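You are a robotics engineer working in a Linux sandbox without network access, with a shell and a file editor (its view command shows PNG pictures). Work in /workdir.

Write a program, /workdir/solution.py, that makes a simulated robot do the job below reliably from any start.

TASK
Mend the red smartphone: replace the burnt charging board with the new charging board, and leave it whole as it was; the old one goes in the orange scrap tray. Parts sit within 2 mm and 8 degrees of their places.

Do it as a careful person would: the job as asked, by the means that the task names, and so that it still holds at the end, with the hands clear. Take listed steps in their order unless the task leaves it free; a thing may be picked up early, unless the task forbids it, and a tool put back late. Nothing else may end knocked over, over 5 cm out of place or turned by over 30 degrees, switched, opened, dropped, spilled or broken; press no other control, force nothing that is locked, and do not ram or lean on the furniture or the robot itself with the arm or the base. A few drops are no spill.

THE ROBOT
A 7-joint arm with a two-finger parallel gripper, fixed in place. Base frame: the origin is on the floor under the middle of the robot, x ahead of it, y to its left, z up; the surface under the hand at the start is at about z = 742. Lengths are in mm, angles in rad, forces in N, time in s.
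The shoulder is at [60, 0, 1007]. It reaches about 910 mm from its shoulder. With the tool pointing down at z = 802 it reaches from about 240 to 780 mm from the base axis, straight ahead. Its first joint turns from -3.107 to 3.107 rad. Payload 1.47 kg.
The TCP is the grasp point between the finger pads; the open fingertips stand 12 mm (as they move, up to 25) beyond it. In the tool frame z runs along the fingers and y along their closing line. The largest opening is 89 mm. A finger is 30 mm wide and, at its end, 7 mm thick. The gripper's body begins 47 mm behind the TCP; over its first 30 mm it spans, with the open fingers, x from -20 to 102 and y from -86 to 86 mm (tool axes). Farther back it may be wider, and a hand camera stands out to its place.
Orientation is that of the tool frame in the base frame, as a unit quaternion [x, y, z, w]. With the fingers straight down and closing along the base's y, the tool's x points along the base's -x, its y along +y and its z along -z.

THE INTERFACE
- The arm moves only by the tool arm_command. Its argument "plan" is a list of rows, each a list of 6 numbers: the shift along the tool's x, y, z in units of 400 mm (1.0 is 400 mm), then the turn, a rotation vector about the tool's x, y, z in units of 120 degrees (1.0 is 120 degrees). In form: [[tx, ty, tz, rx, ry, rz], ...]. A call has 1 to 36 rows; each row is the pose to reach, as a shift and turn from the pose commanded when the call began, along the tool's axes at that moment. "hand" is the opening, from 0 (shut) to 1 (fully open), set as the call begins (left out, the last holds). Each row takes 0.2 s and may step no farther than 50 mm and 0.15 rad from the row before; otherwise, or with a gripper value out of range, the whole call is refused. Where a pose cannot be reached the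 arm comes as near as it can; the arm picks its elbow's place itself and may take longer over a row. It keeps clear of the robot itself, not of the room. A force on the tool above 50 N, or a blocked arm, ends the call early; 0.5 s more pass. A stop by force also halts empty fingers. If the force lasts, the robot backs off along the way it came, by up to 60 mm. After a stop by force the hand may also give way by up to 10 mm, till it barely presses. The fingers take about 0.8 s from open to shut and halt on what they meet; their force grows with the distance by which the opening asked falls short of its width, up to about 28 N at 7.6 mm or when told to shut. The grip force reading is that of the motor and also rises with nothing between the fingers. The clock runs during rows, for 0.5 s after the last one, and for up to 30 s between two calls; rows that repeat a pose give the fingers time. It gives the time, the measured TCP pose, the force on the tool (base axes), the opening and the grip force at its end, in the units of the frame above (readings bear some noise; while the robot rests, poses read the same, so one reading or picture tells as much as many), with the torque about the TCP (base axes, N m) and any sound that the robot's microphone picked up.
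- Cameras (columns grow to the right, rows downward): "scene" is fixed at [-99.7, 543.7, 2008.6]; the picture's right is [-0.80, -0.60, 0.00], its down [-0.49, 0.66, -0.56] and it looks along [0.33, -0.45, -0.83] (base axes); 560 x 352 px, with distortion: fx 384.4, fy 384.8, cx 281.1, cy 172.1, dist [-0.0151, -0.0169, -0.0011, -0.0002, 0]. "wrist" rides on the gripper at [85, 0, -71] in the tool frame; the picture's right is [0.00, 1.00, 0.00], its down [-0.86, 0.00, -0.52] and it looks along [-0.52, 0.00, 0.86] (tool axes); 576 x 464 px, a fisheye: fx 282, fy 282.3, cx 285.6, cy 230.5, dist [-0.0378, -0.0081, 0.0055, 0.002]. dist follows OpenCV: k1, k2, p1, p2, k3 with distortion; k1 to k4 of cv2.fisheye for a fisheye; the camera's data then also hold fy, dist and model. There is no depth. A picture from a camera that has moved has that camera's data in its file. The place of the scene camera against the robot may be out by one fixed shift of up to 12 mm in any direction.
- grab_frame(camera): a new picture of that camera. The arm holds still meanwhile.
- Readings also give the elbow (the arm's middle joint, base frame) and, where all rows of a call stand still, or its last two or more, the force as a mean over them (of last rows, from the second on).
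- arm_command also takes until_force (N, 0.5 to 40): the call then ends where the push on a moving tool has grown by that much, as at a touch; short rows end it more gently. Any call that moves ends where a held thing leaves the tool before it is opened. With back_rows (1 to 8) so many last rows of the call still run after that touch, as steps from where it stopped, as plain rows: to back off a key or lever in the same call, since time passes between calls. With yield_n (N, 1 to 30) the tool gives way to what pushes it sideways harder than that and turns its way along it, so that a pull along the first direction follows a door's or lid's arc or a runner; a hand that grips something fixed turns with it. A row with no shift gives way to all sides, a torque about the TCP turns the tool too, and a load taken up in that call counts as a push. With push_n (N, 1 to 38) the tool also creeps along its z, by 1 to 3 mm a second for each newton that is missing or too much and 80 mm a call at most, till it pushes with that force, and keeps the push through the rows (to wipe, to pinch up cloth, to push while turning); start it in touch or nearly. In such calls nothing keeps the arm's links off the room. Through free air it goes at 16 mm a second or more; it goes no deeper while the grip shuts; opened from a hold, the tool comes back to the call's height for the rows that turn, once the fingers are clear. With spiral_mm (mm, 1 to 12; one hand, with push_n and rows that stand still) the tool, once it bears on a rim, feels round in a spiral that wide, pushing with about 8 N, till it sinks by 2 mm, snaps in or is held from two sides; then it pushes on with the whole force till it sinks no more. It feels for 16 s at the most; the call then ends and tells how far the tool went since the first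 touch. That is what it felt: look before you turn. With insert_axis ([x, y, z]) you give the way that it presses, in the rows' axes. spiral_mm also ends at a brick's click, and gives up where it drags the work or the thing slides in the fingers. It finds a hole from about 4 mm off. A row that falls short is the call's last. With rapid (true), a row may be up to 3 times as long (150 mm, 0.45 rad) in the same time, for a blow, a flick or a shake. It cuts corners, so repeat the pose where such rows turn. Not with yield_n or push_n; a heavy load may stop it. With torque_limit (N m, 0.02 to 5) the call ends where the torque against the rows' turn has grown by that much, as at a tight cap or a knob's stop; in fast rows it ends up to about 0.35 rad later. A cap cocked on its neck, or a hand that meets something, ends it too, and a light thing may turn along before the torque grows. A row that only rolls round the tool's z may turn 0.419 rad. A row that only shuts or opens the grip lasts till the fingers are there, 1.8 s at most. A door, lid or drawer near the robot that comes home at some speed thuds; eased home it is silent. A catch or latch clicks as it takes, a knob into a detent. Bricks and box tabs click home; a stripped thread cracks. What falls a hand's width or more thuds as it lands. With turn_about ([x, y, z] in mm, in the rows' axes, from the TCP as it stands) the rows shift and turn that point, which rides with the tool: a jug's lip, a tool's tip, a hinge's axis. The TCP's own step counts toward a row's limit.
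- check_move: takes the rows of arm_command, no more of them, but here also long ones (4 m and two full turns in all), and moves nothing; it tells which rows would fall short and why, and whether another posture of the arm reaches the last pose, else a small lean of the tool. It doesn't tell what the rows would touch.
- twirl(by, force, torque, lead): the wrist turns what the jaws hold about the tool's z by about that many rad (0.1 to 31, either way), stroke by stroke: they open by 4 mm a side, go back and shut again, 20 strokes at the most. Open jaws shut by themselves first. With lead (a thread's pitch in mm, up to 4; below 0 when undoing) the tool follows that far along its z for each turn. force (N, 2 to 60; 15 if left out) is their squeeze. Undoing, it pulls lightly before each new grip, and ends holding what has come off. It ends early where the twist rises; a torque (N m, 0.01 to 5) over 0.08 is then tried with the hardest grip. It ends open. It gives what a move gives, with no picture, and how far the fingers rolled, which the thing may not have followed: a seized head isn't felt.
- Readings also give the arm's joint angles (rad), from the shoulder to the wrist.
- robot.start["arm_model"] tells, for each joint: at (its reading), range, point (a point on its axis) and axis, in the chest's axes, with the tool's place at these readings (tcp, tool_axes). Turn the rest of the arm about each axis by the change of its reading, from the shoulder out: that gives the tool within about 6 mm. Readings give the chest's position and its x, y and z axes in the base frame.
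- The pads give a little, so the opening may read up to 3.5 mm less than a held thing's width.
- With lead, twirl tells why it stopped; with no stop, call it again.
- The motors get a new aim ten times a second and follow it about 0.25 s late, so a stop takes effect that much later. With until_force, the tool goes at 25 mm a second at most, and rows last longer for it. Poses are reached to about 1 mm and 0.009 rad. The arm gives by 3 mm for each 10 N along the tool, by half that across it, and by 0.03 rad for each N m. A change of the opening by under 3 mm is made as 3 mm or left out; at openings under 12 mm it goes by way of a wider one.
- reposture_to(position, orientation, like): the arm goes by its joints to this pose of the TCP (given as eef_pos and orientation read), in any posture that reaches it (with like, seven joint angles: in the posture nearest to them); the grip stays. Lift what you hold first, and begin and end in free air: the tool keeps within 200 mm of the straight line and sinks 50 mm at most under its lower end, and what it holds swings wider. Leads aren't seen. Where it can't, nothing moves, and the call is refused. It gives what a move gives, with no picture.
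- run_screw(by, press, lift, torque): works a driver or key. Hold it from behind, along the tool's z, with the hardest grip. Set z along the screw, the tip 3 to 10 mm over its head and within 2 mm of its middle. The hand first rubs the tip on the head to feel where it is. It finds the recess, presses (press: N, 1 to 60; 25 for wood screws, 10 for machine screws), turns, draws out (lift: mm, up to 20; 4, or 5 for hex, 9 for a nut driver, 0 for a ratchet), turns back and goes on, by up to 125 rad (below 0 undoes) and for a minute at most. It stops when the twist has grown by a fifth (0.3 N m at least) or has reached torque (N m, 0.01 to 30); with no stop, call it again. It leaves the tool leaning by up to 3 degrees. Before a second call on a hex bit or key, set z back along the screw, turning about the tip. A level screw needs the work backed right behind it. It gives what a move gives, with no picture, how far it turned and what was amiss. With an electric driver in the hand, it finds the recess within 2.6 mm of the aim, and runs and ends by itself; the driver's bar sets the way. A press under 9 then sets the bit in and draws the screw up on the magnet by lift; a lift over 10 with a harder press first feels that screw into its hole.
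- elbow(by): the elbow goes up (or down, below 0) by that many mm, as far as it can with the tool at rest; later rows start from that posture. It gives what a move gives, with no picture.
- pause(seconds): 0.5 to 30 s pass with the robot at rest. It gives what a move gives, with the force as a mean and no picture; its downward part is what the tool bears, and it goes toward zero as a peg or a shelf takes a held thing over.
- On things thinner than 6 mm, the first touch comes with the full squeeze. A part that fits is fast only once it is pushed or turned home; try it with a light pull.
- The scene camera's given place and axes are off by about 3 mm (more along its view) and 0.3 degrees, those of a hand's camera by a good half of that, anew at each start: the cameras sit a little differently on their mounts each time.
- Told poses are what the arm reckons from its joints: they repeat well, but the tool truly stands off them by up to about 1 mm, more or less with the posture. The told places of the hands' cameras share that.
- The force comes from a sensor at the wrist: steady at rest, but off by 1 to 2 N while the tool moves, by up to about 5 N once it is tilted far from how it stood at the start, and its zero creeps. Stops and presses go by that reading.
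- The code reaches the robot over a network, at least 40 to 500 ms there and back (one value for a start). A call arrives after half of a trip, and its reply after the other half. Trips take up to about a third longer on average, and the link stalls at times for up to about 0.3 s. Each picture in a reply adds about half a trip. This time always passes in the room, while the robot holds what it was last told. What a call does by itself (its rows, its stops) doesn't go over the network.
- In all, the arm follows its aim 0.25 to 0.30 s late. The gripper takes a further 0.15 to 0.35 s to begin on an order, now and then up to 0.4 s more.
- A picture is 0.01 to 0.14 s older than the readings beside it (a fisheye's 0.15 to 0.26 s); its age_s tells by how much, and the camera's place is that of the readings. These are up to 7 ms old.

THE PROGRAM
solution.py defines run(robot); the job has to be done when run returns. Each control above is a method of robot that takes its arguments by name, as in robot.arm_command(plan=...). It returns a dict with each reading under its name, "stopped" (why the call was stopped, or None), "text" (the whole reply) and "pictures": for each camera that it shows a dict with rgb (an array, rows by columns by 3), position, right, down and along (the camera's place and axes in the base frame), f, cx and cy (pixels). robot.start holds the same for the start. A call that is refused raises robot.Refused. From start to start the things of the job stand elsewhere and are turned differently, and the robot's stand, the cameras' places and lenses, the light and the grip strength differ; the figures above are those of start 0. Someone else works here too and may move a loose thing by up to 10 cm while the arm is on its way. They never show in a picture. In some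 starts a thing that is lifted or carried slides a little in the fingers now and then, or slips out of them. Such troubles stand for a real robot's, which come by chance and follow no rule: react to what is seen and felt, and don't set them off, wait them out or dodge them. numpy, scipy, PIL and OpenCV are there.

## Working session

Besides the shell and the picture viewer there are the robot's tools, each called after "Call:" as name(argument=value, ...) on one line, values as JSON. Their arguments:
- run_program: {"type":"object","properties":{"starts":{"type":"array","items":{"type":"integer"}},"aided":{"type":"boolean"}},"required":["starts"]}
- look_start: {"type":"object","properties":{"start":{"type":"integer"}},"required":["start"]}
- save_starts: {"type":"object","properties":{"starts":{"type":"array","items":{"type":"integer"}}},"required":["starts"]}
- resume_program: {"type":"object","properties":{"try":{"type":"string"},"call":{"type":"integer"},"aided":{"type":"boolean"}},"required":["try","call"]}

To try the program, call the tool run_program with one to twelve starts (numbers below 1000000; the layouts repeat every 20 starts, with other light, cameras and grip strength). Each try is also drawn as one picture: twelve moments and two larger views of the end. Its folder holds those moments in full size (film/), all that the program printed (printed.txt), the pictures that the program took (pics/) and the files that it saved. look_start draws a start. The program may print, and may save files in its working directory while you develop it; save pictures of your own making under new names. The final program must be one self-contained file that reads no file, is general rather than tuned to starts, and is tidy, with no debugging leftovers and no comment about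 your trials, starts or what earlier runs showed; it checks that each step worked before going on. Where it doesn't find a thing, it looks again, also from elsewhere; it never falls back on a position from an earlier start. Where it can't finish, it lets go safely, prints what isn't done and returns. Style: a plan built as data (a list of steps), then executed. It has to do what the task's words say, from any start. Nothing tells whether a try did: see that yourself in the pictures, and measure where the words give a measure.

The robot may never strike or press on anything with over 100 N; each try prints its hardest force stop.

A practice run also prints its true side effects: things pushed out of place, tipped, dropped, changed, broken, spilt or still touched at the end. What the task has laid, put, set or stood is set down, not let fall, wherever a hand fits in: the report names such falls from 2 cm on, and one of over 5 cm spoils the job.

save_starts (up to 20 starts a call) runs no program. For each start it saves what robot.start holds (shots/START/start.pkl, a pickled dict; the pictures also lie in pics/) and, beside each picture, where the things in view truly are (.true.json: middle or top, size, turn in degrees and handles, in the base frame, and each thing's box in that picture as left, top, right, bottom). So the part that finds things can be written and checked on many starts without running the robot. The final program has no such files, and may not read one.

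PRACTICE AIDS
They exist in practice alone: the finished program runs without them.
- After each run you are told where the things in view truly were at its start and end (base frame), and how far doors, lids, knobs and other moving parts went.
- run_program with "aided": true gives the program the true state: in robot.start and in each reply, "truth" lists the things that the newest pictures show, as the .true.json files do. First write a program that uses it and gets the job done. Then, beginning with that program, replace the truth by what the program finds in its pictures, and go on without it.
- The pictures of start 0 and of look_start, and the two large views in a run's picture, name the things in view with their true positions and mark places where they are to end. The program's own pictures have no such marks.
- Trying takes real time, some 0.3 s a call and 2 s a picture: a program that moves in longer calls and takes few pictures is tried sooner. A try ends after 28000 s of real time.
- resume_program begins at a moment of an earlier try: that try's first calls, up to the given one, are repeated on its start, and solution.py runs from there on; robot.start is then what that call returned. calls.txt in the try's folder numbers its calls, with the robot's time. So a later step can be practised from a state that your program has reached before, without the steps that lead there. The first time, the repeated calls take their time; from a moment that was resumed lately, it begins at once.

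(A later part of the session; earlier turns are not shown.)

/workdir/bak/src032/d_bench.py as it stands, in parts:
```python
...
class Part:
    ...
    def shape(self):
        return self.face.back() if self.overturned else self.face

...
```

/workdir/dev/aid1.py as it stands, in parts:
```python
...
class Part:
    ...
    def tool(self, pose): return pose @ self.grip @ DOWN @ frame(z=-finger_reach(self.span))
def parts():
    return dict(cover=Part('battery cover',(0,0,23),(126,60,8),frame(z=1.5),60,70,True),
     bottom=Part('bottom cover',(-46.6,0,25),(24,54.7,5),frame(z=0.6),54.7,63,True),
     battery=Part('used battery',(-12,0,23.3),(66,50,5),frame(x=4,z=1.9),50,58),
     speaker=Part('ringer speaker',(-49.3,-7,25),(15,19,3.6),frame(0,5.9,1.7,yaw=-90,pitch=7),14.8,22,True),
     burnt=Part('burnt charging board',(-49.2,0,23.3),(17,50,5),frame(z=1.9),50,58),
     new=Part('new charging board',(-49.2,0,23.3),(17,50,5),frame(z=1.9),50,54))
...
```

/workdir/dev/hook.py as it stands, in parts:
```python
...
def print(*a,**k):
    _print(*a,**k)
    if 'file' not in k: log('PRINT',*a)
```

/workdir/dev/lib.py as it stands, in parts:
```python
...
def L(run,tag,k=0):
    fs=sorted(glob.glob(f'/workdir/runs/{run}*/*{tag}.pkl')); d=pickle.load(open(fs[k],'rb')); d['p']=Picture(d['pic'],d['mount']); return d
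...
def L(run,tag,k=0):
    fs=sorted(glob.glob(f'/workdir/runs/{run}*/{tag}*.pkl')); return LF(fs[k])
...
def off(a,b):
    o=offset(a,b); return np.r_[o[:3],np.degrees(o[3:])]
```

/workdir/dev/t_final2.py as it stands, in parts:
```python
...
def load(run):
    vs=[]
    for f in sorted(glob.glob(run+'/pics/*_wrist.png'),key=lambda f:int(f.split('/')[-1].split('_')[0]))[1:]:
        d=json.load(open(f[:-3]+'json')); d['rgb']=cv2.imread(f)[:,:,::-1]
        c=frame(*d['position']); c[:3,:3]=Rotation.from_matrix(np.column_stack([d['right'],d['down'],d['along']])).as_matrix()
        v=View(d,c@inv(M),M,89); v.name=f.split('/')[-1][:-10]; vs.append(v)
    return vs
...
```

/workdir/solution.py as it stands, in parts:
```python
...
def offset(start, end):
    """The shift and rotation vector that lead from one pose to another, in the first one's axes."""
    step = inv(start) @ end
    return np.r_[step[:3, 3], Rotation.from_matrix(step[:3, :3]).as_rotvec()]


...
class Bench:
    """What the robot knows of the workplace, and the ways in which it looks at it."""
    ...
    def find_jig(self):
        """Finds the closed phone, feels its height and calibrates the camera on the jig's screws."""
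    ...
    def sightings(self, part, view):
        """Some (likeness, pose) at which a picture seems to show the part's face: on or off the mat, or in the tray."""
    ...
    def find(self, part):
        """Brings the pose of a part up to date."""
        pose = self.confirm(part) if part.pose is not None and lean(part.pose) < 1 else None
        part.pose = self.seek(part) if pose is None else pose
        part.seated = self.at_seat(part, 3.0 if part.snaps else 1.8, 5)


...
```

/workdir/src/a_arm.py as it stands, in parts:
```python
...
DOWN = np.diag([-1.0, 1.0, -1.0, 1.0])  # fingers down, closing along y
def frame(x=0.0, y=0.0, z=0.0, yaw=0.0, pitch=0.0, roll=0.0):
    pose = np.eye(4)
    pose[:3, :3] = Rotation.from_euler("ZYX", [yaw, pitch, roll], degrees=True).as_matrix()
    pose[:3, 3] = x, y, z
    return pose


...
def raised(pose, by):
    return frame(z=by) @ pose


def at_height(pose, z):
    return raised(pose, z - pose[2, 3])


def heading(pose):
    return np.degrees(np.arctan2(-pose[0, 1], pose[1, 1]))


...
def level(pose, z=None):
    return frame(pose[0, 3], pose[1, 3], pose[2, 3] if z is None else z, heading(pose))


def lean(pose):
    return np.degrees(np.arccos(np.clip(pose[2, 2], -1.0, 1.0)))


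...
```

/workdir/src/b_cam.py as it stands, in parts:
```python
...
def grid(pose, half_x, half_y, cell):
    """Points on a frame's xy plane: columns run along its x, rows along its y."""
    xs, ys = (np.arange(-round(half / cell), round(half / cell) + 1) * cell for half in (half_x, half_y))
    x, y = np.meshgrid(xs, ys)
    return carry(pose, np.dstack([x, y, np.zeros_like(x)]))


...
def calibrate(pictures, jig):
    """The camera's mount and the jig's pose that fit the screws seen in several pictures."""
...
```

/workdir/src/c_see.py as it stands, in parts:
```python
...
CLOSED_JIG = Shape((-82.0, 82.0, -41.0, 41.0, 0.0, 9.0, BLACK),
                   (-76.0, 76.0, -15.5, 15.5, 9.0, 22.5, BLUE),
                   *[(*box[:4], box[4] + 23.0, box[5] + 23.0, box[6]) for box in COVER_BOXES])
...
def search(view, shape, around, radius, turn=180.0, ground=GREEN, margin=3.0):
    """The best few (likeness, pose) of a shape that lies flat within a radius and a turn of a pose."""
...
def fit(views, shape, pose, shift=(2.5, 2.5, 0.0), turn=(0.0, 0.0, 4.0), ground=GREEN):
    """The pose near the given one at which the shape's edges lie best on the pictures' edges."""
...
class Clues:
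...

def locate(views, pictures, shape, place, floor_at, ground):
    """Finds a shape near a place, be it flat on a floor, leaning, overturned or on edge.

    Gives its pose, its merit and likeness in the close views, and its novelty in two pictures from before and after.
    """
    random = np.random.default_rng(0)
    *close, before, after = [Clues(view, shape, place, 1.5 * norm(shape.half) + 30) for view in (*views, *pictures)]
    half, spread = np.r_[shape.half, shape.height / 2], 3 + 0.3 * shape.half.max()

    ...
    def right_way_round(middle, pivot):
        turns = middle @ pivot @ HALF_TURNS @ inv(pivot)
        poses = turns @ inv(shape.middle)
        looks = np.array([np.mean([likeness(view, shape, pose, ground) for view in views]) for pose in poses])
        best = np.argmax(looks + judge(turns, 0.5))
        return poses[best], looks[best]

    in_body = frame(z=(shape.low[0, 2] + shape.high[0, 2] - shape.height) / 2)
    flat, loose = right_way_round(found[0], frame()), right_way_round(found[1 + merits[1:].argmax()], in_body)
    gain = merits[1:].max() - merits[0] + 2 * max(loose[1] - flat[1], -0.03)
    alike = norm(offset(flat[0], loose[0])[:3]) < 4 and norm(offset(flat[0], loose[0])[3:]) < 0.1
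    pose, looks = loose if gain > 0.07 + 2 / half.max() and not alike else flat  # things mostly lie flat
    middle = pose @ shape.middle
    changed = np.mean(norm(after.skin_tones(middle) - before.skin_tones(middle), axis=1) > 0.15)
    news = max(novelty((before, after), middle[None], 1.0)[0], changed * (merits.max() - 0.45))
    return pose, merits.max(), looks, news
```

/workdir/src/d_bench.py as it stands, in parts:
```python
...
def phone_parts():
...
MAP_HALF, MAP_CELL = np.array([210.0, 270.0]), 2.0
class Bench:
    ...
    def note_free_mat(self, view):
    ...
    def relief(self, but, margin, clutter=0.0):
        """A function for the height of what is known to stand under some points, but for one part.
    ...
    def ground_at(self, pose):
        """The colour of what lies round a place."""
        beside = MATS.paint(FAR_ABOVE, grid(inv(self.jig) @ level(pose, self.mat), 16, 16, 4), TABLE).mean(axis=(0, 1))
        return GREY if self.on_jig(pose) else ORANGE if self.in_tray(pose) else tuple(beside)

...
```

View /workdir/view/a.png

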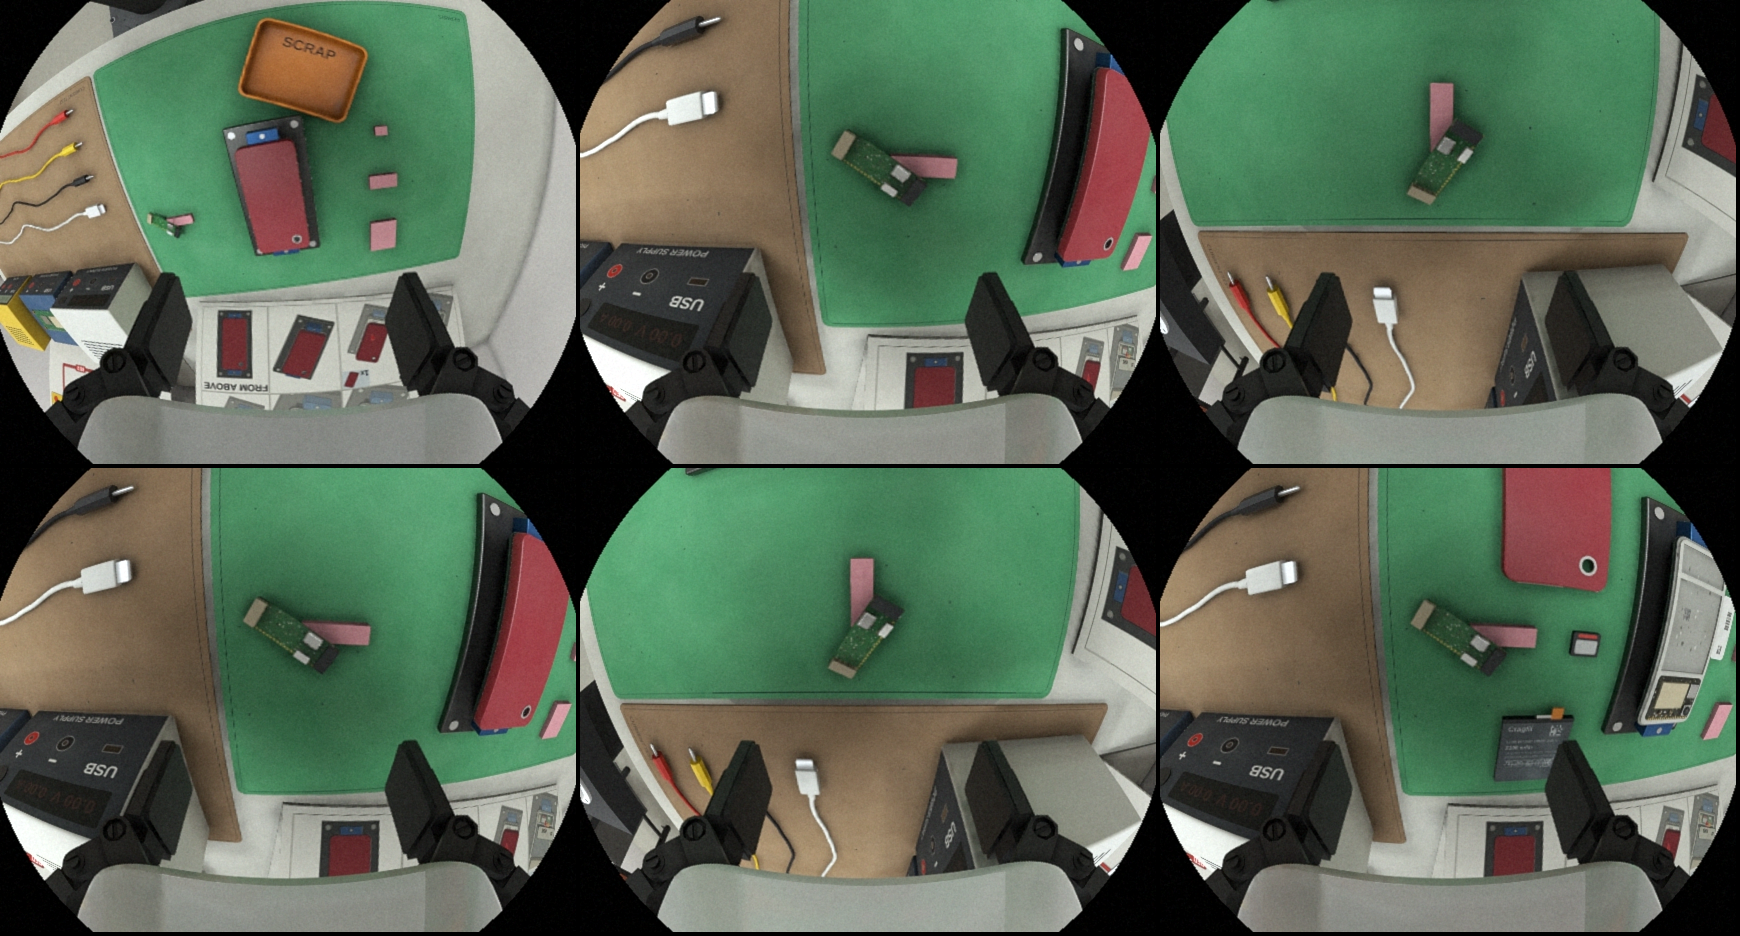

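```bash
cd /workdir/dev && cat > t_lean.py <<'EOF'
exec(open('t_final2.py').read().split("if __name__")[0])
class Fake(Bench):
    def __init__(s,jig,mount):
        s.mount,s.jig,s.tray=mount,jig,None; s.parts=phone_parts()
        for p in s.parts.values(): p.pose=jig@p.seat if p.seated else None
        s.cells=grid(jig,*MAP_HALF,MAP_CELL); s.free,s.bare=np.zeros((2,*s.cells.shape[:2]),bool)
def setup(run):
    vs=load(run)
    s,jig=search(vs[0],CLOSED_JIG,frame(520,370,742),130,10,margin=10)[0]
    jig=frame(round((jig[0,3]-20)/50)*50+20,round(jig[1,3]/50)*50,742)
    mount,jig=calibrate(vs[2:8],jig)
    for v in vs: v.mount=mount
    b=Fake(jig,mount)
    for v in vs[:9]: b.note_free_mat(v)
    return vs,b
def one(run):
    vs,b=setup(run); jig=b.jig; part=b.parts['new board']; L=[run]
    loc=[(inv(jig)@v.tool)[:3,3] for v in vs]
    end=[i for i,l in enumerate(loc) if l[2]>215 and abs(l[0]+40)<8 and abs(l[1]-20)<8][1]
    i=9
    while i<end-1:
        if abs(loc[i][2]-74)<4 and abs(loc[i+1][2]-74)<4 and abs(heading(vs[i+1].tool@DOWN)+90)<5:
            g=at_height(level(vs[i].tool@DOWN)@frame(-35),742)
            pose,merit,looks,news=locate(vs[i:i+2],(vs[8],vs[8]),part.shape,g,b.relief(part,-2.0),b.ground_at(g))
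            L.append(f'  {vs[i].name} guess {np.round((inv(jig)@g)[:2,3])} pose {off(jig,pose)} lean {lean(pose):.0f} merit {merit:.2f} looks {looks:.2f} news {news:.2f}')
            i+=2
        else: i+=1
    return '\n'.join(L)
if __name__=='__main__':
    for r in Pool(2).imap(one,sys.argv[1:]): print(r,flush=True)
EOF
time python3 t_lean.py ../runs/044_start439 ../runs/044_start419 ../runs/038_start219
```

```text
../runs/044_start439
  034 guess [  19. -154.] pose [  15.51 -148.55    6.45   13.25    3.86  -30.58] lean 14 merit 0.58 looks 0.70 news 0.00
  039 guess [-11. 104.] pose [-12.97 117.44   5.    -1.58 179.99  -0.  ] lean 180 merit 0.46 looks -0.10 news 0.01
  044 guess [-11. 103.] pose [-13.19 117.18   5.    -2.14 179.99   0.  ] lean 180 merit 0.49 looks -0.10 news 0.01
  049 guess [-195. -169.] pose [-197.13 -162.13    5.    180.      0.39   -0.  ] lean 180 merit 0.51 looks 0.34 news 0.00
  054 guess [-195. -168.] pose [-196.47 -162.67    5.    180.      1.17   -0.  ] lean 180 merit 0.56 looks 0.46 news 0.00
  062 guess [  16. -150.] pose [  15.77 -149.14    5.02   10.62   -3.28  -32.77] lean 11 merit 0.55 looks 0.68 news 0.00
  070 guess [-11. 103.] pose [-12.55 116.82   5.   180.     0.82  -0.  ] lean 180 merit 0.46 looks -0.11 news 0.01
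  075 guess [-10. 104.] pose [ -12.96  117.38    5.      2.26 -179.99   -0.  ] lean 180 merit 0.47 looks -0.11 news 0.01
  080 guess [-195. -169.] pose [-196.5  -162.99    5.    180.     -0.42    0.  ] lean 180 merit 0.51 looks 0.32 news 0.00
  088 guess [-23. 118.] pose [ -13.79  125.53    5.   -179.98   -2.66    0.  ] lean 180 merit 0.46 looks -0.08 news 0.00
  093 guess [-23. 118.] pose [ -14.16  126.14    5.   -179.98   -2.61   -0.  ] lean 180 merit 0.44 looks -0.09 news -0.00
  098 guess [ 77. -26.] pose [  91.56  -15.72    5.      1.52 -179.99   -0.  ] lean 180 merit 0.50 looks 0.40 news 0.00
  105 guess [  17. -153.] pose [  15.48 -148.36    6.05   11.31   -3.97  -32.81] lean 12 merit 0.51 looks 0.68 news 0.00
  109 guess [-11. 103.] pose [-12.98 117.3    5.    -2.29 179.99   0.  ] lean 180 merit 0.48 looks -0.11 news 0.01
  114 guess [-23. 117.] pose [-13.71 126.09   5.   179.98   2.66   0.  ] lean 180 merit 0.45 looks -0.07 news 0.00
  119 guess [-23. 116.] pose [-13.69 126.45   5.   180.     0.6   -0.  ] lean 180 merit 0.48 looks -0.09 news 0.00
  125 guess [  19. -150.] pose [  15.75 -148.19    7.77   17.58    8.75  -29.14] lean 19 merit 0.54 looks 0.73 news 0.00
../runs/044_start419
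  033 guess [  17. -155.] pose [  16.63 -149.3     0.      0.      0.    -34.16] lean 0 merit 0.50 looks 0.57 news 0.00
  038 guess [-12. 102.] pose [ -13.44  116.85    5.      2.23 -179.99   -0.  ] lean 180 merit 0.45 looks -0.08 news -0.00
  043 guess [-197. -169.] pose [-180.87 -179.71    5.    127.13  127.43   -0.  ] lean 180 merit 0.43 looks 0.39 news -0.00
  048 guess [-12. 102.] pose [ -13.15  116.94    5.      1.42 -179.99    0.  ] lean 180 merit 0.44 looks -0.11 news -0.00
  056 guess [  17. -151.] pose [  17.05 -148.66    5.36   11.45   -1.34  -30.21] lean 11 merit 0.53 looks 0.69 news 0.00
../runs/038_start219
  034 guess [  18. -152.] pose [  16.22 -148.58    7.77   17.29    7.06  -30.33] lean 18 merit 0.58 looks 0.73 news 0.00
real	2m9.714s
user	3m28.312s
sys	0m4.683s
```

```bash
cd /workdir/dev && cat > t_lean2.py <<'EOF'
exec(open('t_lean.py').read().split("def one(run)")[0])
src=open('../src/c_see.py').read(); a=src.index('def locate('); e=src.index('    return pose, merits.max(), looks, news')
exec(src[a:e].replace('def locate(','def locate_dbg(')+'    return pose, merits, looks, [right_way_round(f, frame() if i==0 else in_body) for i,f in enumerate(found)], gain\n')
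S={r:setup('../runs/'+r) for r in ('044_start439','044_start419','038_start219')}
def one(job):
    r,name,dz,k=job
    vs,b=S[r]; i=[v.name for v in vs].index(name); j0=b.jig; b.jig=raised(j0,dz); part=b.parts['new board']
    rnd=np.random.default_rng(k)
    g=at_height(level(vs[i].tool@DOWN)@frame(-35+rnd.normal(),rnd.normal()),742+dz)
    pose,merits,looks,c,gain=locate_dbg(vs[i:i+2],(vs[8],vs[8]),part.shape,g,b.relief(part,-2.0),b.ground_at(g)); b.jig=j0
    return f'{r[-3:]} {name} dz {dz:+.1f} -> lean {lean(pose):3.0f} looks {looks:.2f} gain {gain:.2f} | '+' | '.join(f'{m:.2f} {l:+.2f} L{lean(p):3.0f}' for m,(p,l) in zip(merits,c))
J=[(r,n,dz,k) for r,n in (('044_start439','034'),('044_start439','062'),('044_start439','105'),('044_start439','125'),('044_start419','033'),('044_start419','056'),('038_start219','034')) for k,dz in enumerate((-1,0,1,2))]
for r in Pool(2).imap(one,J): print(r,flush=True)
EOF
time python3 t_lean2.py; grep -n "until_force" ../runs/044_start439/calls.txt | head -3
```

```text
439 034 dz -1.0 -> lean  13 looks 0.70 gain 0.38 | 0.50 +0.54 L  0 | 0.08 +0.34 L 90 | 0.09 +0.16 L 90 | 0.56 +0.68 L 12 | 0.57 +0.70 L 13
439 034 dz +0.0 -> lean  18 looks 0.72 gain 0.40 | 0.49 +0.56 L  0 | 0.10 +0.32 L 90 | 0.08 +0.10 L 90 | 0.57 +0.73 L 19 | 0.57 +0.72 L 18
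439 034 dz +1.0 -> lean  13 looks 0.70 gain 0.30 | 0.48 +0.60 L  0 | 0.11 +0.09 L 90 | 0.10 +0.03 L 90 | 0.57 +0.70 L 13 | 0.57 +0.71 L 14
439 034 dz +2.0 -> lean  13 looks 0.69 gain 0.26 | 0.48 +0.61 L  0 | 0.10 +0.09 L 90 | 0.11 +0.04 L 90 | 0.57 +0.69 L 13 | 0.57 +0.71 L 14
439 062 dz -1.0 -> lean  11 looks 0.69 gain 0.29 | 0.51 +0.57 L  0 | 0.10 +0.29 L 90 | 0.08 +0.18 L 90 | 0.55 +0.69 L 11 | 0.55 +0.68 L 12
439 062 dz +0.0 -> lean  11 looks 0.69 gain 0.26 | 0.48 +0.59 L  0 | 0.09 +0.31 L 90 | 0.10 +0.03 L 90 | 0.54 +0.70 L 11 | 0.54 +0.69 L 11
439 062 dz +1.0 -> lean  12 looks 0.68 gain 0.22 | 0.48 +0.61 L  0 | 0.09 +0.25 L 90 | 0.07 -0.08 L 90 | 0.55 +0.69 L 11 | 0.55 +0.68 L 12
439 062 dz +2.0 -> lean  10 looks 0.70 gain 0.22 | 0.47 +0.63 L  0 | 0.07 +0.02 L 90 | 0.10 +0.01 L 90 | 0.54 +0.70 L 10 | 0.54 +0.70 L 10
439 105 dz -1.0 -> lean  12 looks 0.69 gain 0.37 | 0.47 +0.52 L  0 | 0.05 +0.13 L 90 | 0.08 +0.18 L 90 | 0.51 +0.69 L 12 | 0.48 +0.62 L  3
439 105 dz +0.0 -> lean  12 looks 0.68 gain 0.33 | 0.45 +0.55 L  0 | 0.08 +0.11 L 90 | 0.11 -0.02 L 90 | 0.51 +0.68 L 12 | 0.51 +0.69 L 12
439 105 dz +1.0 -> lean  12 looks 0.69 gain 0.30 | 0.43 +0.58 L  0 | 0.07 +0.03 L 90 | 0.09 +0.17 L 90 | 0.51 +0.69 L 12 | 0.51 +0.69 L 12
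439 105 dz +2.0 -> lean  12 looks 0.68 gain 0.25 | 0.43 +0.60 L  0 | 0.12 +0.11 L 90 | 0.08 +0.21 L 90 | 0.51 +0.70 L 12 | 0.51 +0.68 L 12
439 125 dz -1.0 -> lean  20 looks 0.73 gain 0.42 | 0.48 +0.55 L  0 | 0.10 +0.05 L 90 | 0.08 -0.01 L 90 | 0.54 +0.73 L 20 | 0.54 +0.73 L 20
439 125 dz +0.0 -> lean  20 looks 0.73 gain 0.39 | 0.46 +0.57 L  0 | 0.09 +0.13 L 90 | 0.09 +0.14 L 90 | 0.54 +0.72 L 20 | 0.54 +0.73 L 20
439 125 dz +1.0 -> lean  20 looks 0.74 gain 0.39 | 0.44 +0.59 L  0 | 0.09 +0.04 L 90 | 0.09 +0.14 L 90 | 0.54 +0.74 L 20 | 0.54 +0.73 L 20
439 125 dz +2.0 -> lean  19 looks 0.73 gain 0.34 | 0.43 +0.62 L  0 | 0.10 +0.11 L 90 | 0.12 +0.02 L 90 | 0.53 +0.73 L 20 | 0.54 +0.73 L 19
419 033 dz -1.0 -> lean   0 looks 0.57 gain 0.02 | 0.51 +0.57 L  0 | 0.09 +0.04 L 90 | 0.08 -0.13 L 90 | 0.51 +0.57 L  3 | 0.51 +0.56 L  2
419 033 dz +0.0 -> lean   0 looks 0.58 gain -0.01 | 0.49 +0.58 L  0 | 0.07 +0.03 L 90 | 0.08 -0.13 L 90 | 0.50 +0.56 L  0 | 0.49 +0.59 L 17
419 033 dz +1.0 -> lean   0 looks 0.59 gain 0.01 | 0.47 +0.59 L  0 | 0.12 +0.04 L 90 | 0.07 -0.13 L 90 | 0.48 +0.59 L 15 | 0.48 +0.58 L 15
419 033 dz +2.0 -> lean   0 looks 0.61 gain -0.02 | 0.44 +0.61 L  0 | 0.12 +0.02 L 90 | 0.10 +0.02 L 90 | 0.47 +0.72 L 13 | 0.48 -0.10 L169
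419 056 dz -1.0 -> lean  12 looks 0.69 gain 0.18 | 0.44 +0.65 L  0 | 0.07 +0.16 L 90 | 0.08 -0.08 L 90 | 0.53 +0.69 L 11 | 0.53 +0.69 L 12
419 056 dz +0.0 -> lean  12 looks 0.68 gain 0.16 | 0.43 +0.65 L  0 | 0.07 +0.21 L 90 | 0.08 -0.06 L 90 | 0.53 +0.69 L 12 | 0.53 +0.68 L 12
419 056 dz +1.0 -> lean  12 looks 0.69 gain 0.17 | 0.42 +0.66 L  0 | 0.06 +0.11 L 90 | 0.07 -0.11 L 90 | 0.53 +0.69 L 12 | 0.52 +0.65 L  4
419 056 dz +2.0 -> lean  11 looks 0.69 gain 0.17 | 0.44 +0.65 L  0 | 0.08 +0.11 L 90 | 0.09 +0.14 L 90 | 0.53 +0.69 L 11 | 0.52 +0.69 L 11
219 034 dz -1.0 -> lean  18 looks 0.73 gain 0.38 | 0.48 +0.60 L  0 | 0.14 +0.15 L 90 | 0.09 +0.14 L 90 | 0.58 +0.73 L 18 | 0.56 +0.75 L 16
219 034 dz +0.0 -> lean  18 looks 0.73 gain 0.32 | 0.48 +0.61 L  0 | 0.12 +0.09 L 90 | 0.08 -0.10 L 90 | 0.58 +0.73 L 18 | 0.58 +0.73 L 18
219 034 dz +1.0 -> lean  19 looks 0.73 gain 0.32 | 0.47 +0.63 L  0 | 0.11 +0.14 L 90 | 0.07 -0.13 L 90 | 0.58 +0.73 L 19 | 0.58 +0.73 L 18
219 034 dz +2.0 -> lean  17 looks 0.73 gain 0.28 | 0.47 +0.64 L  0 | 0.14 +0.29 L 90 | 0.11 +0.01 L 90 | 0.57 +0.73 L 17 | 0.45 -0.11 L168
real	2m34.800s
user	4m48.172s
sys	0m6.992s
```

```bash
cd /workdir && cp solution.py bak/solution_043.py && cat > dev/survey_only.py <<'EOF'


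import pickle as _pk
_locate = locate
_n = [0]
def locate(views, pictures, shape, place, floor_at, ground):
    r = _locate(views, pictures, shape, place, floor_at, ground)
    j = _B[0].jig
    o = offset(j, r[0])
    print("EXAM", _n[0], "guess", np.round(offset(j, place)[:3], 1), "ground", ground, "pose", np.round(o[:3], 1), "lean %.0f merit %.2f looks %.2f news %.2f" % (lean(r[0]), *r[1:]))
    _pk.dump(dict(views=[(v.data, v.tool, v.mount) for v in (*views, *pictures)], place=place, jig=j, ground=ground, width=_B[0].arm.width), open("exam%02d.pkl" % _n[0], "wb"))
    _n[0] += 1
    return r
_B = []
def run(robot):
    b = Bench(robot); _B.append(b)
    b.find_jig()
    print("JIG", np.round(b.jig[:3, 3], 2), heading(b.jig))
    try:
        b.find(b.parts["new board"])
        print("FOUND", np.round(offset(b.jig, b.parts["new board"].pose), 2))
    except Trouble as t:
        print("LOST", t)
EOF
cat bak/solution_043.py dev/survey_only.py > solution.py && python3 -m py_compile solution.py; sed -n 286,316p solution.py; sed -n 484,504p solution.py; sed -n 1020,1032p solution.py
```

```text
    """The pose of the hand's camera in the tool frame, as it is told."""
    data = start["pictures"]["wrist"]
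    camera = frame(*data["position"])
    camera[:3, :3] = Rotation.from_matrix(np.column_stack([data["right"], data["down"], data["along"]])).as_matrix()
    return inv(told_pose(start)) @ camera


class Picture:
    """A fisheye picture of the hand's camera, taken at a pose of the tool."""

    def __init__(self, data, tool, mount):
        self.data, self.tool, self.mount = data, tool, mount
        self.rgb = np.asarray(data["rgb"], np.float32)

    @property
    def pose(self):
        return self.tool @ self.mount

    def project(self, points):
        pose = self.pose
        local = (np.asarray(points, float) - pose[:3, 3]) @ pose[:3, :3]
        radius = np.maximum(norm(local[..., :2], axis=-1), 1e-9)
        angle = np.arctan2(radius, local[..., 2])
        bent = angle * np.polyval(np.r_[self.data["dist"][3::-1], 1.0], angle ** 2)
        flat = local[..., :2] * (bent / radius)[..., None]
        return flat * [self.data["f"], self.data["fy"]] + [self.data["cx"], self.data["cy"]]

    def sample(self, image, points):
        pixels = self.project(points).astype(np.float32)
        return cv2.remap(image, pixels[..., 0], pixels[..., 1], cv2.INTER_LINEAR)

                   *[(x, x + 4.0, -42.5, 42.5, 0.0, 20.0, ORANGE) for x in (-55.0, 51.0)],
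                   *[(-55.0, 55.0, y, y + 4.0, 0.0, 20.0, ORANGE) for y in (-42.5, 38.5)])


class View(Picture):
    """A picture in which the gripper's own pixels are known."""

    def __init__(self, data, tool, mount, opening):
        super().__init__(data, tool, mount)
        self.tips = tool @ frame(z=finger_reach(opening))
        self.hues = hues(self.rgb)
        inner = opening / 2 - 1.0
        boxes = [(-16, 16, inner, inner + 9, -60, 0, BLACK), (-18, 18, inner + 6, inner + 24, -60, -14, BLACK),
                 (-22, 22, inner + 6, 100, -70, -40, BLACK)]
        self.fingers = Shape(*boxes, *[(x0, x1, -y1, -y0, z0, z1, c) for x0, x1, y0, y1, z0, z1, c in boxes])

    def eye(self, pose):
        return carry(inv(pose), self.pose[:3, 3])

    def shows(self, points):
        pixels = self.project(points)
    # ---- finding parts

    def in_tray(self, pose):
        return self.tray is not None and within(pose, self.tray, TRAY.half - 5)

    def on_jig(self, pose):
        return within(pose, self.jig, CLOSED_JIG.half)

    def ground_at(self, pose):
        """The colour of what lies round a place."""
        beside = MATS.paint(FAR_ABOVE, grid(inv(self.jig) @ level(pose, self.mat), 16, 16, 4), TABLE).mean(axis=(0, 1))
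        return GREY if self.on_jig(pose) else ORANGE if self.in_tray(pose) else tuple(beside)
```

Call:
run_program(starts=[439,459,479,499,519,539])

```text
start 439: the program ran to its end; ended at 123 s after 41 calls; force stops 0; side effects: none; picture: runs/045_start439/film.png
truly, at the start (base frame, mm): new charging board middle [586.0, 201.0, 750.0], turned -122.0 degrees; battery cover middle [570.0, 350.0, 769.0], turned -90.0 degrees; orange scrap tray top [440.0, 401.0, 746.0], turned 64.0 degrees; yellow plug middle [448.0, 94.0, 748.0], turned 0.0 degrees; black plug middle [496.0, 94.0, 748.0], turned 0.0 degrees; red plug middle [400.0, 94.0, 748.0], turned 0.0 degrees; white plug middle [544.0, 92.0, 746.0], turned 0.0 degrees
truly, at the end (base frame, mm): new charging board middle [586.0, 201.0, 750.0], turned -122.0 degrees; battery cover middle [570.0, 350.0, 769.0], turned -90.0 degrees; orange scrap tray top [440.0, 401.0, 746.0], turned 64.0 degrees; red plug middle [400.0, 94.0, 748.0], turned 0.0 degrees; yellow plug middle [448.0, 94.0, 748.0], turned 0.0 degrees; black plug middle [496.0, 94.0, 748.0], turned 0.0 degrees; white plug middle [544.0, 92.0, 746.0], turned 0.0 degrees; scrap tray middle [440.0, 401.0, 752.0], turned 64.0 degrees
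JIG [568.3  349.75 740.14] 0.191122774445944
EXAM 0 guess [  16.9 -152.3    0. ] ground (np.float64(70.0), np.float64(125.0), np.float64(85.0)) pose [  15.3 -148.2    8.7] lean 21 merit 0.56 looks 0.73 news 0.00
EXAM 1 guess [132.6 234.1   0. ] ground (np.float64(77.55555555555556), np.float64(128.1851851851852), np.float64(90.18518518518519)) pose [123.1 217.4  19.2] lean 129 merit 0.13 looks 0.07 news -0.00
EXAM 2 guess [131.8 234.    0. ] ground (np.float64(75.03703703703704), np.float64(127.12345679012346), np.float64(88.45679012345678)) pose [132.9 215.2   5. ] lean 180 merit 0.11 looks 0.01 news -0.00
EXAM 3 guess [-195.4 -166.     0. ] ground (np.float64(100.22222222222223), np.float64(137.74074074074073), np.float64(105.74074074074075)) pose [-196.7 -162.2    5. ] lean 180 merit 0.58 looks 0.43 news 0.00
FOUND [  15.28 -148.18    8.66    0.32    0.18   -0.51]

start 459: the program ran to its end; ended at 100 s after 37 calls; force stops 0; side effects: none; picture: runs/045_start459/film.png
truly, at the start (base frame, mm): new charging board middle [586.0, 201.0, 750.0], turned -122.0 degrees; battery cover middle [570.0, 350.0, 769.0], turned -90.0 degrees; orange scrap tray top [440.0, 401.0, 746.0], turned 64.0 degrees; yellow plug middle [448.0, 94.0, 748.0], turned 0.0 degrees; black plug middle [496.0, 94.0, 748.0], turned 0.0 degrees; red plug middle [400.0, 94.0, 748.0], turned 0.0 degrees; white plug middle [544.0, 92.0, 746.0], turned 0.0 degrees; scrap tray middle [440.0, 401.0, 752.0], turned 64.0 degrees
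truly, at the end (base frame, mm): new charging board middle [586.0, 201.0, 750.0], turned -122.0 degrees; battery cover middle [570.0, 350.0, 769.0], turned -90.0 degrees; orange scrap tray top [440.0, 401.0, 746.0], turned 64.0 degrees; red plug middle [400.0, 94.0, 748.0], turned 0.0 degrees; yellow plug middle [448.0, 94.0, 748.0], turned 0.0 degrees; black plug middle [496.0, 94.0, 748.0], turned 0.0 degrees; white plug middle [544.0, 92.0, 746.0], turned 0.0 degrees; scrap tray middle [440.0, 401.0, 752.0], turned 64.0 degrees
JIG [570.74 348.92 742.44] -0.1441572347321249
EXAM 0 guess [  17.5 -152.9    0. ] ground (np.float64(70.0), np.float64(125.0), np.float64(85.0)) pose [  16.3 -149.     6.4] lean 11 merit 0.61 looks 0.71 news 0.00
EXAM 1 guess [122.7 245.2   0. ] ground (np.float64(72.51851851851852), np.float64(126.06172839506173), np.float64(86.72839506172839)) pose [134.7 230.7   5. ] lean 180 merit 0.13 looks 0.00 news -0.00
EXAM 2 guess [-194.6 -165.9    0. ] ground (np.float64(96.44444444444444), np.float64(136.14814814814815), np.float64(103.14814814814815)) pose [-196.1 -162.     5. ] lean 180 merit 0.65 looks 0.41 news 0.00
FOUND [  16.31 -148.95    6.4     0.2    -0.     -0.55]

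start 479: the program ran to its end; ended at 124 s after 41 calls; force stops 0; side effects: none; picture: runs/045_start479/film.png
truly, at the start (base frame, mm): new charging board middle [586.0, 201.0, 750.0], turned -122.0 degrees; battery cover middle [570.0, 350.0, 769.0], turned -90.0 degrees; orange scrap tray top [440.0, 401.0, 746.0], turned 64.0 degrees; yellow plug middle [448.0, 94.0, 748.0], turned 0.0 degrees; black plug middle [496.0, 94.0, 748.0], turned 0.0 degrees; red plug middle [400.0, 94.0, 748.0], turned 0.0 degrees; white plug middle [544.0, 92.0, 746.0], turned 0.0 degrees
truly, at the end (base frame, mm): new charging board middle [586.0, 201.0, 750.0], turned -122.0 degrees; battery cover middle [570.0, 350.0, 769.0], turned -90.0 degrees; orange scrap tray top [440.0, 401.0, 746.0], turned 64.0 degrees; red plug middle [400.0, 94.0, 748.0], turned 0.0 degrees; yellow plug middle [448.0, 94.0, 748.0], turned 0.0 degrees; black plug middle [496.0, 94.0, 748.0], turned 0.0 degrees; white plug middle [544.0, 92.0, 746.0], turned 0.0 degrees; scrap tray middle [440.0, 401.0, 752.0], turned 64.0 degrees
JIG [570.08 349.59 742.08] -0.22042376722181897
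EXAM 0 guess [  18.2 -153.4    0. ] ground (np.float64(70.0), np.float64(125.0), np.float64(85.0)) pose [  17.7 -149.4    0. ] lean 0 merit 0.53 looks 0.61 news 0.00
EXAM 1 guess [123.5 245.2   0. ] ground (np.float64(72.51851851851852), np.float64(126.06172839506173), np.float64(86.72839506172839)) pose [135.7 230.    5. ] lean 180 merit 0.10 looks 0.01 news -0.00
EXAM 2 guess [124.3 245.1   0. ] ground (np.float64(72.51851851851852), np.float64(126.06172839506173), np.float64(86.72839506172839)) pose [136.  230.1   5. ] lean 180 merit 0.09 looks 0.01 news -0.00
EXAM 3 guess [-195.4 -166.8    0. ] ground (np.float64(98.96296296296296), np.float64(137.20987654320987), np.float64(104.87654320987654)) pose [-195.7 -162.5    5. ] lean 180 merit 0.60 looks 0.39 news 0.00
FOUND [  17.77 -149.41    0.      0.      0.     -0.62]

start 499: the program ran to its end; ended at 101 s after 37 calls; force stops 0; side effects: none; picture: runs/045_start499/film.png
truly, at the start (base frame, mm): new charging board middle [586.0, 201.0, 750.0], turned -122.0 degrees; battery cover middle [570.0, 350.0, 769.0], turned -90.0 degrees; orange scrap tray top [440.0, 401.0, 746.0], turned 64.0 degrees; scrap tray middle [440.0, 401.0, 752.0], turned 64.0 degrees; yellow plug middle [448.0, 94.0, 748.0], turned 0.0 degrees; red plug middle [400.0, 94.0, 748.0], turned 0.0 degrees; black plug middle [496.0, 94.0, 748.0], turned 0.0 degrees; white plug middle [544.0, 92.0, 746.0], turned 0.0 degrees
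truly, at the end (base frame, mm): new charging board middle [586.0, 201.0, 750.0], turned -122.0 degrees; battery cover middle [570.0, 350.0, 769.0], turned -90.0 degrees; orange scrap tray top [440.0, 401.0, 746.0], turned 64.0 degrees; scrap tray middle [440.0, 401.0, 752.0], turned 64.0 degrees; leaflet middle [848.0, 395.0, 873.0], turned -97.0 degrees
JIG [569.76 350.22 741.94] 0.02646462672938984
EXAM 0 guess [  18.7 -152.7    0. ] ground (np.float64(70.0), np.float64(125.0), np.float64(85.0)) pose [  15.9 -148.5    6.9] lean 14 merit 0.49 looks 0.69 news 0.00
EXAM 1 guess [123.6 246.8   0. ] ground (np.float64(78.81481481481481), np.float64(128.71604938271605), np.float64(91.04938271604938)) pose [135.3 235.8   5. ] lean 180 merit 0.10 looks 0.02 news -0.00
EXAM 2 guess [124.4 245.9   0. ] ground (np.float64(75.03703703703704), np.float64(127.12345679012346), np.float64(88.45679012345678)) pose [135.5 230.6   5. ] lean 180 merit 0.09 looks 0.00 news -0.00
FOUND [ 1.5930e+01 -1.4849e+02  6.9300e+00  2.5000e-01 -4.0000e-02 -5.5000e-01]

start 519: the program ran to its end; ended at 226 s after 59 calls; force stops 0; side effects: none; picture: runs/045_start519/film.png
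truly, at the start (base frame, mm): new charging board middle [586.0, 201.0, 750.0], turned -122.0 degrees; battery cover middle [570.0, 350.0, 769.0], turned -90.0 degrees; orange scrap tray top [440.0, 401.0, 746.0], turned 64.0 degrees; scrap tray middle [440.0, 401.0, 752.0], turned 64.0 degrees; red plug middle [400.0, 94.0, 748.0], turned 0.0 degrees; yellow plug middle [448.0, 94.0, 748.0], turned 0.0 degrees; black plug middle [496.0, 94.0, 748.0], turned 0.0 degrees; white plug middle [544.0, 92.0, 746.0], turned 0.0 degrees
truly, at the end (base frame, mm): new charging board middle [662.0, 173.0, 744.0], turned -132.0 degrees; battery cover middle [570.0, 350.0, 769.0], turned -90.0 degrees; orange scrap tray top [440.0, 401.0, 746.0], turned 64.0 degrees; red plug middle [400.0, 94.0, 748.0], turned 0.0 degrees; yellow plug middle [448.0, 94.0, 748.0], turned 0.0 degrees; black plug middle [496.0, 94.0, 748.0], turned 0.0 degrees; white plug middle [544.0, 92.0, 746.0], turned 0.0 degrees; scrap tray middle [440.0, 401.0, 752.0], turned 64.0 degrees
JIG [569.64 350.01 742.26] -0.28834851920196725
EXAM 0 guess [  17.4 -151.7    0. ] ground (np.float64(70.0), np.float64(125.0), np.float64(85.0)) pose [   1.7 -141.3    5. ] lean 180 merit 0.38 looks -0.08 news -0.00
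EXAM 1 guess [122. 247.   0.] ground (np.float64(78.81481481481481), np.float64(128.71604938271605), np.float64(91.04938271604938)) pose [133.2 233.5   5. ] lean 180 merit 0.07 looks 0.01 news -0.00
EXAM 2 guess [121.9 246.1   0. ] ground (np.float64(76.29629629629629), np.float64(127.65432098765432), np.float64(89.32098765432099)) pose [132.8 240.4   5. ] lean 180 merit 0.05 looks 0.00 news 0.01
EXAM 3 guess [-195.5 -165.2    0. ] ground (np.float64(100.22222222222223), np.float64(137.74074074074073), np.float64(105.74074074074075)) pose [-195.4 -164.2    5. ] lean 180 merit 0.63 looks 0.40 news 0.00
EXAM 4 guess [  91.9 -175.6    0. ] ground (np.float64(80.5925925925926), np.float64(126.67901234567901), np.float64(88.82716049382717)) pose [  92.8 -176.8    0. ] lean 0 merit 0.60 looks 0.75 news 0.00
EXAM 5 guess [ 128.6 -178.6    0. ] ground (np.float64(92.44444444444444), np.float64(128.88888888888889), np.float64(93.51851851851852)) pose [ 122.1 -177.4    5. ] lean 180 merit 0.60 looks 0.10 news 0.00
EXAM 6 guess [ 128.6 -178.6    0. ] ground (np.float64(92.44444444444444), np.float64(128.88888888888889), np.float64(93.51851851851852)) pose [ 121.9 -177.5    5. ] lean 180 merit 0.59 looks 0.10 news 0.00
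EXAM 7 guess [-191.1 -167.3    0. ] ground (np.float64(87.62962962962963), np.float64(132.4320987654321), np.float64(97.09876543209876)) pose [-195.3 -164.9    5. ] lean 180 merit 0.54 looks 0.22 news 0.00
FOUND [  93.   -176.5     0.      0.      0.     -0.72]

start 539: the program ran to its end; ended at 114 s after 37 calls; force stops 0; side effects: none; picture: runs/045_start539/film.png
truly, at the start (base frame, mm): new charging board middle [586.0, 201.0, 750.0], turned -122.0 degrees; battery cover middle [570.0, 350.0, 769.0], turned -90.0 degrees; orange scrap tray top [440.0, 401.0, 746.0], turned 64.0 degrees; yellow plug middle [448.0, 94.0, 748.0], turned 0.0 degrees; black plug middle [496.0, 94.0, 748.0], turned 0.0 degrees; red plug middle [400.0, 94.0, 748.0], turned 0.0 degrees; white plug middle [544.0, 92.0, 746.0], turned 0.0 degrees
truly, at the end (base frame, mm): new charging board middle [586.0, 201.0, 750.0], turned -122.0 degrees; battery cover middle [570.0, 350.0, 769.0], turned -90.0 degrees; orange scrap tray top [440.0, 401.0, 746.0], turned 64.0 degrees; scrap tray middle [440.0, 401.0, 752.0], turned 64.0 degrees; leaflet middle [848.0, 395.0, 873.0], turned -97.0 degrees
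JIG [569.81 349.94 742.01] -0.11180587290497167
EXAM 0 guess [  18.7 -152.7    0. ] ground (np.float64(70.0), np.float64(125.0), np.float64(85.0)) pose [  16.4 -149.     5.7] lean 12 merit 0.52 looks 0.71 news 0.00
EXAM 1 guess [123.6 246.    0. ] ground (np.float64(75.03703703703704), np.float64(127.12345679012346), np.float64(88.45679012345678)) pose [135.4 231.3   5. ] lean 180 merit 0.09 looks 0.01 news -0.00
EXAM 2 guess [123.6 246.    0. ] ground (np.float64(75.03703703703704), np.float64(127.12345679012346), np.float64(88.45679012345678)) pose [135.6 231.4   5. ] lean 180 merit 0.07 looks 0.01 news -0.00
FOUND [ 1.6440e+01 -1.4899e+02  5.6600e+00  2.1000e-01  2.0000e-02 -5.5000e-01]
```

```bash
cd /workdir && cp bak/solution_043.py solution.py && cd dev && cat > t_lean3.py <<'EOF'
exec(open('t_lean.py').read().split("def one(run)")[0])
src=open('../src/c_see.py').read(); a=src.index('def locate('); e=src.index('    return pose, merits.max(), looks, news')
exec(src[a:e].replace('def locate(','def locate_dbg(')+'    return pose, merits, looks, [right_way_round(f, frame() if i==0 else in_body) for i,f in enumerate(found)], gain\n')
vs=load('../runs/044_start439')
mount,jig=calibrate(vs[2:8],fit(vs[2:8],CLOSED_JIG,frame(570,350,740.14),(5,5,0),(0,0,4))); print(jig[:3,3])
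for v in vs: v.mount=mount
b=Fake(jig,mount)
for v in vs[:9]: b.note_free_mat(v)
part=b.parts['new board']; names=[v.name for v in vs]
def one(job):
    ov,name=job
    i=names.index(name); G=sorted(b.sightings(part,vs[names.index(ov)]),key=lambda t:-t[0])
    L=[f'{ov}: '+' '.join(f'{s:.2f}@{np.round(off(jig,g)[[0,1,5]])}' for s,g in G)]
    g=min((g for s,g in G),key=lambda g:norm(off(jig,g)[:2]-[17,-152]))
    pose,merits,looks,c,gain=locate_dbg(vs[i:i+2],(vs[8],vs[8]),part.shape,g,b.relief(part,-2.0),b.ground_at(g))
    L.append(f'   {name} -> lean {lean(pose):3.0f} looks {looks:.2f} gain {gain:.2f} | '+' | '.join(f'{m:.2f} {l:+.2f} L{lean(p):3.0f}' for m,(p,l) in zip(merits,c)))
    return '\n'.join(L)
for r in Pool(2).imap(one,[('031','034'),('059','062'),('102','105'),('123','125')]): print(r,flush=True)
EOF
time python3 t_lean3.py; diff ../runs/044_start439/solution.py ../bak/solution_043.py && echo same; sed -n 28,62p ../runs/044_start439/calls.txt | cut -c1-200
```

```text
[568.07 349.72 740.14]
031: 0.61@[  17. -152.  -40.] 0.51@[120. 246.  85.] 0.50@[ 132.  235. -175.] 0.49@[120. 245.  85.] 0.49@[ 132.  235. -175.] 0.48@[-195. -166.    5.] 0.46@[-195. -166.    5.]
   034 -> lean  14 looks 0.71 gain 0.40 | 0.49 +0.56 L  0 | 0.08 +0.33 L 90 | 0.07 +0.14 L 90 | 0.57 +0.71 L 14 | 0.57 +0.71 L 14
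059: 0.68@[  17. -150.  -35.]
   062 -> lean  11 looks 0.69 gain 0.29 | 0.49 +0.58 L  0 | 0.06 +0.34 L 90 | 0.08 -0.07 L 90 | 0.54 +0.68 L 15 | 0.54 +0.69 L 11
102: 0.55@[  16. -152.  -40.] 0.49@[ 134.  236. -175.] 0.49@[123. 248.  85.] 0.48@[ 134.  236. -175.] 0.48@[124. 248.  85.] 0.47@[-194. -166.    5.] 0.46@[-195. -165.    5.]
   105 -> lean  12 looks 0.68 gain 0.31 | 0.45 +0.55 L  0 | 0.05 +0.04 L 90 | 0.09 +0.16 L 90 | 0.50 +0.68 L 12 | 0.50 +0.70 L 13
123: 0.69@[  19. -150.  -40.]
   125 -> lean  21 looks 0.73 gain 0.39 | 0.46 +0.57 L  0 | 0.09 +0.05 L 90 | 0.11 -0.00 L 90 | 0.53 +0.73 L 21 | 0.53 +0.74 L 19
same
28 74.2 s arm_command
29 74.3 s grab_frame
30 84.4 s arm_command
31 84.5 s grab_frame
32 87.8 s arm_command
33 87.9 s grab_frame
34 98.5 s arm_command
35 98.5 s grab_frame
36 101.9 s arm_command
37 102.0 s grab_frame
38 112.6 s arm_command
39 112.7 s grab_frame
40 116.1 s arm_command
41 116.2 s grab_frame
42 129.1 s arm_command
43 129.2 s grab_frame
44 132.5 s arm_command
45 132.6 s grab_frame
46 145.0 s arm_command
47 145.1 s grab_frame
48 156.4 s arm_command
49 156.5 s grab_frame
50 159.9 s arm_command
51 159.9 s grab_frame
52 171.4 s arm_command
53 171.5 s grab_frame
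54 200.6 s arm_command
55 200.7 s grab_frame
56 204.0 s arm_command
57 204.1 s grab_frame
58 217.1 s arm_command
59 217.2 s grab_frame
60 220.5 s arm_command
61 220.6 s grab_frame
62 233.8 s arm_command
real	1m7.302s
user	2m2.957s
sys	0m2.589s
```

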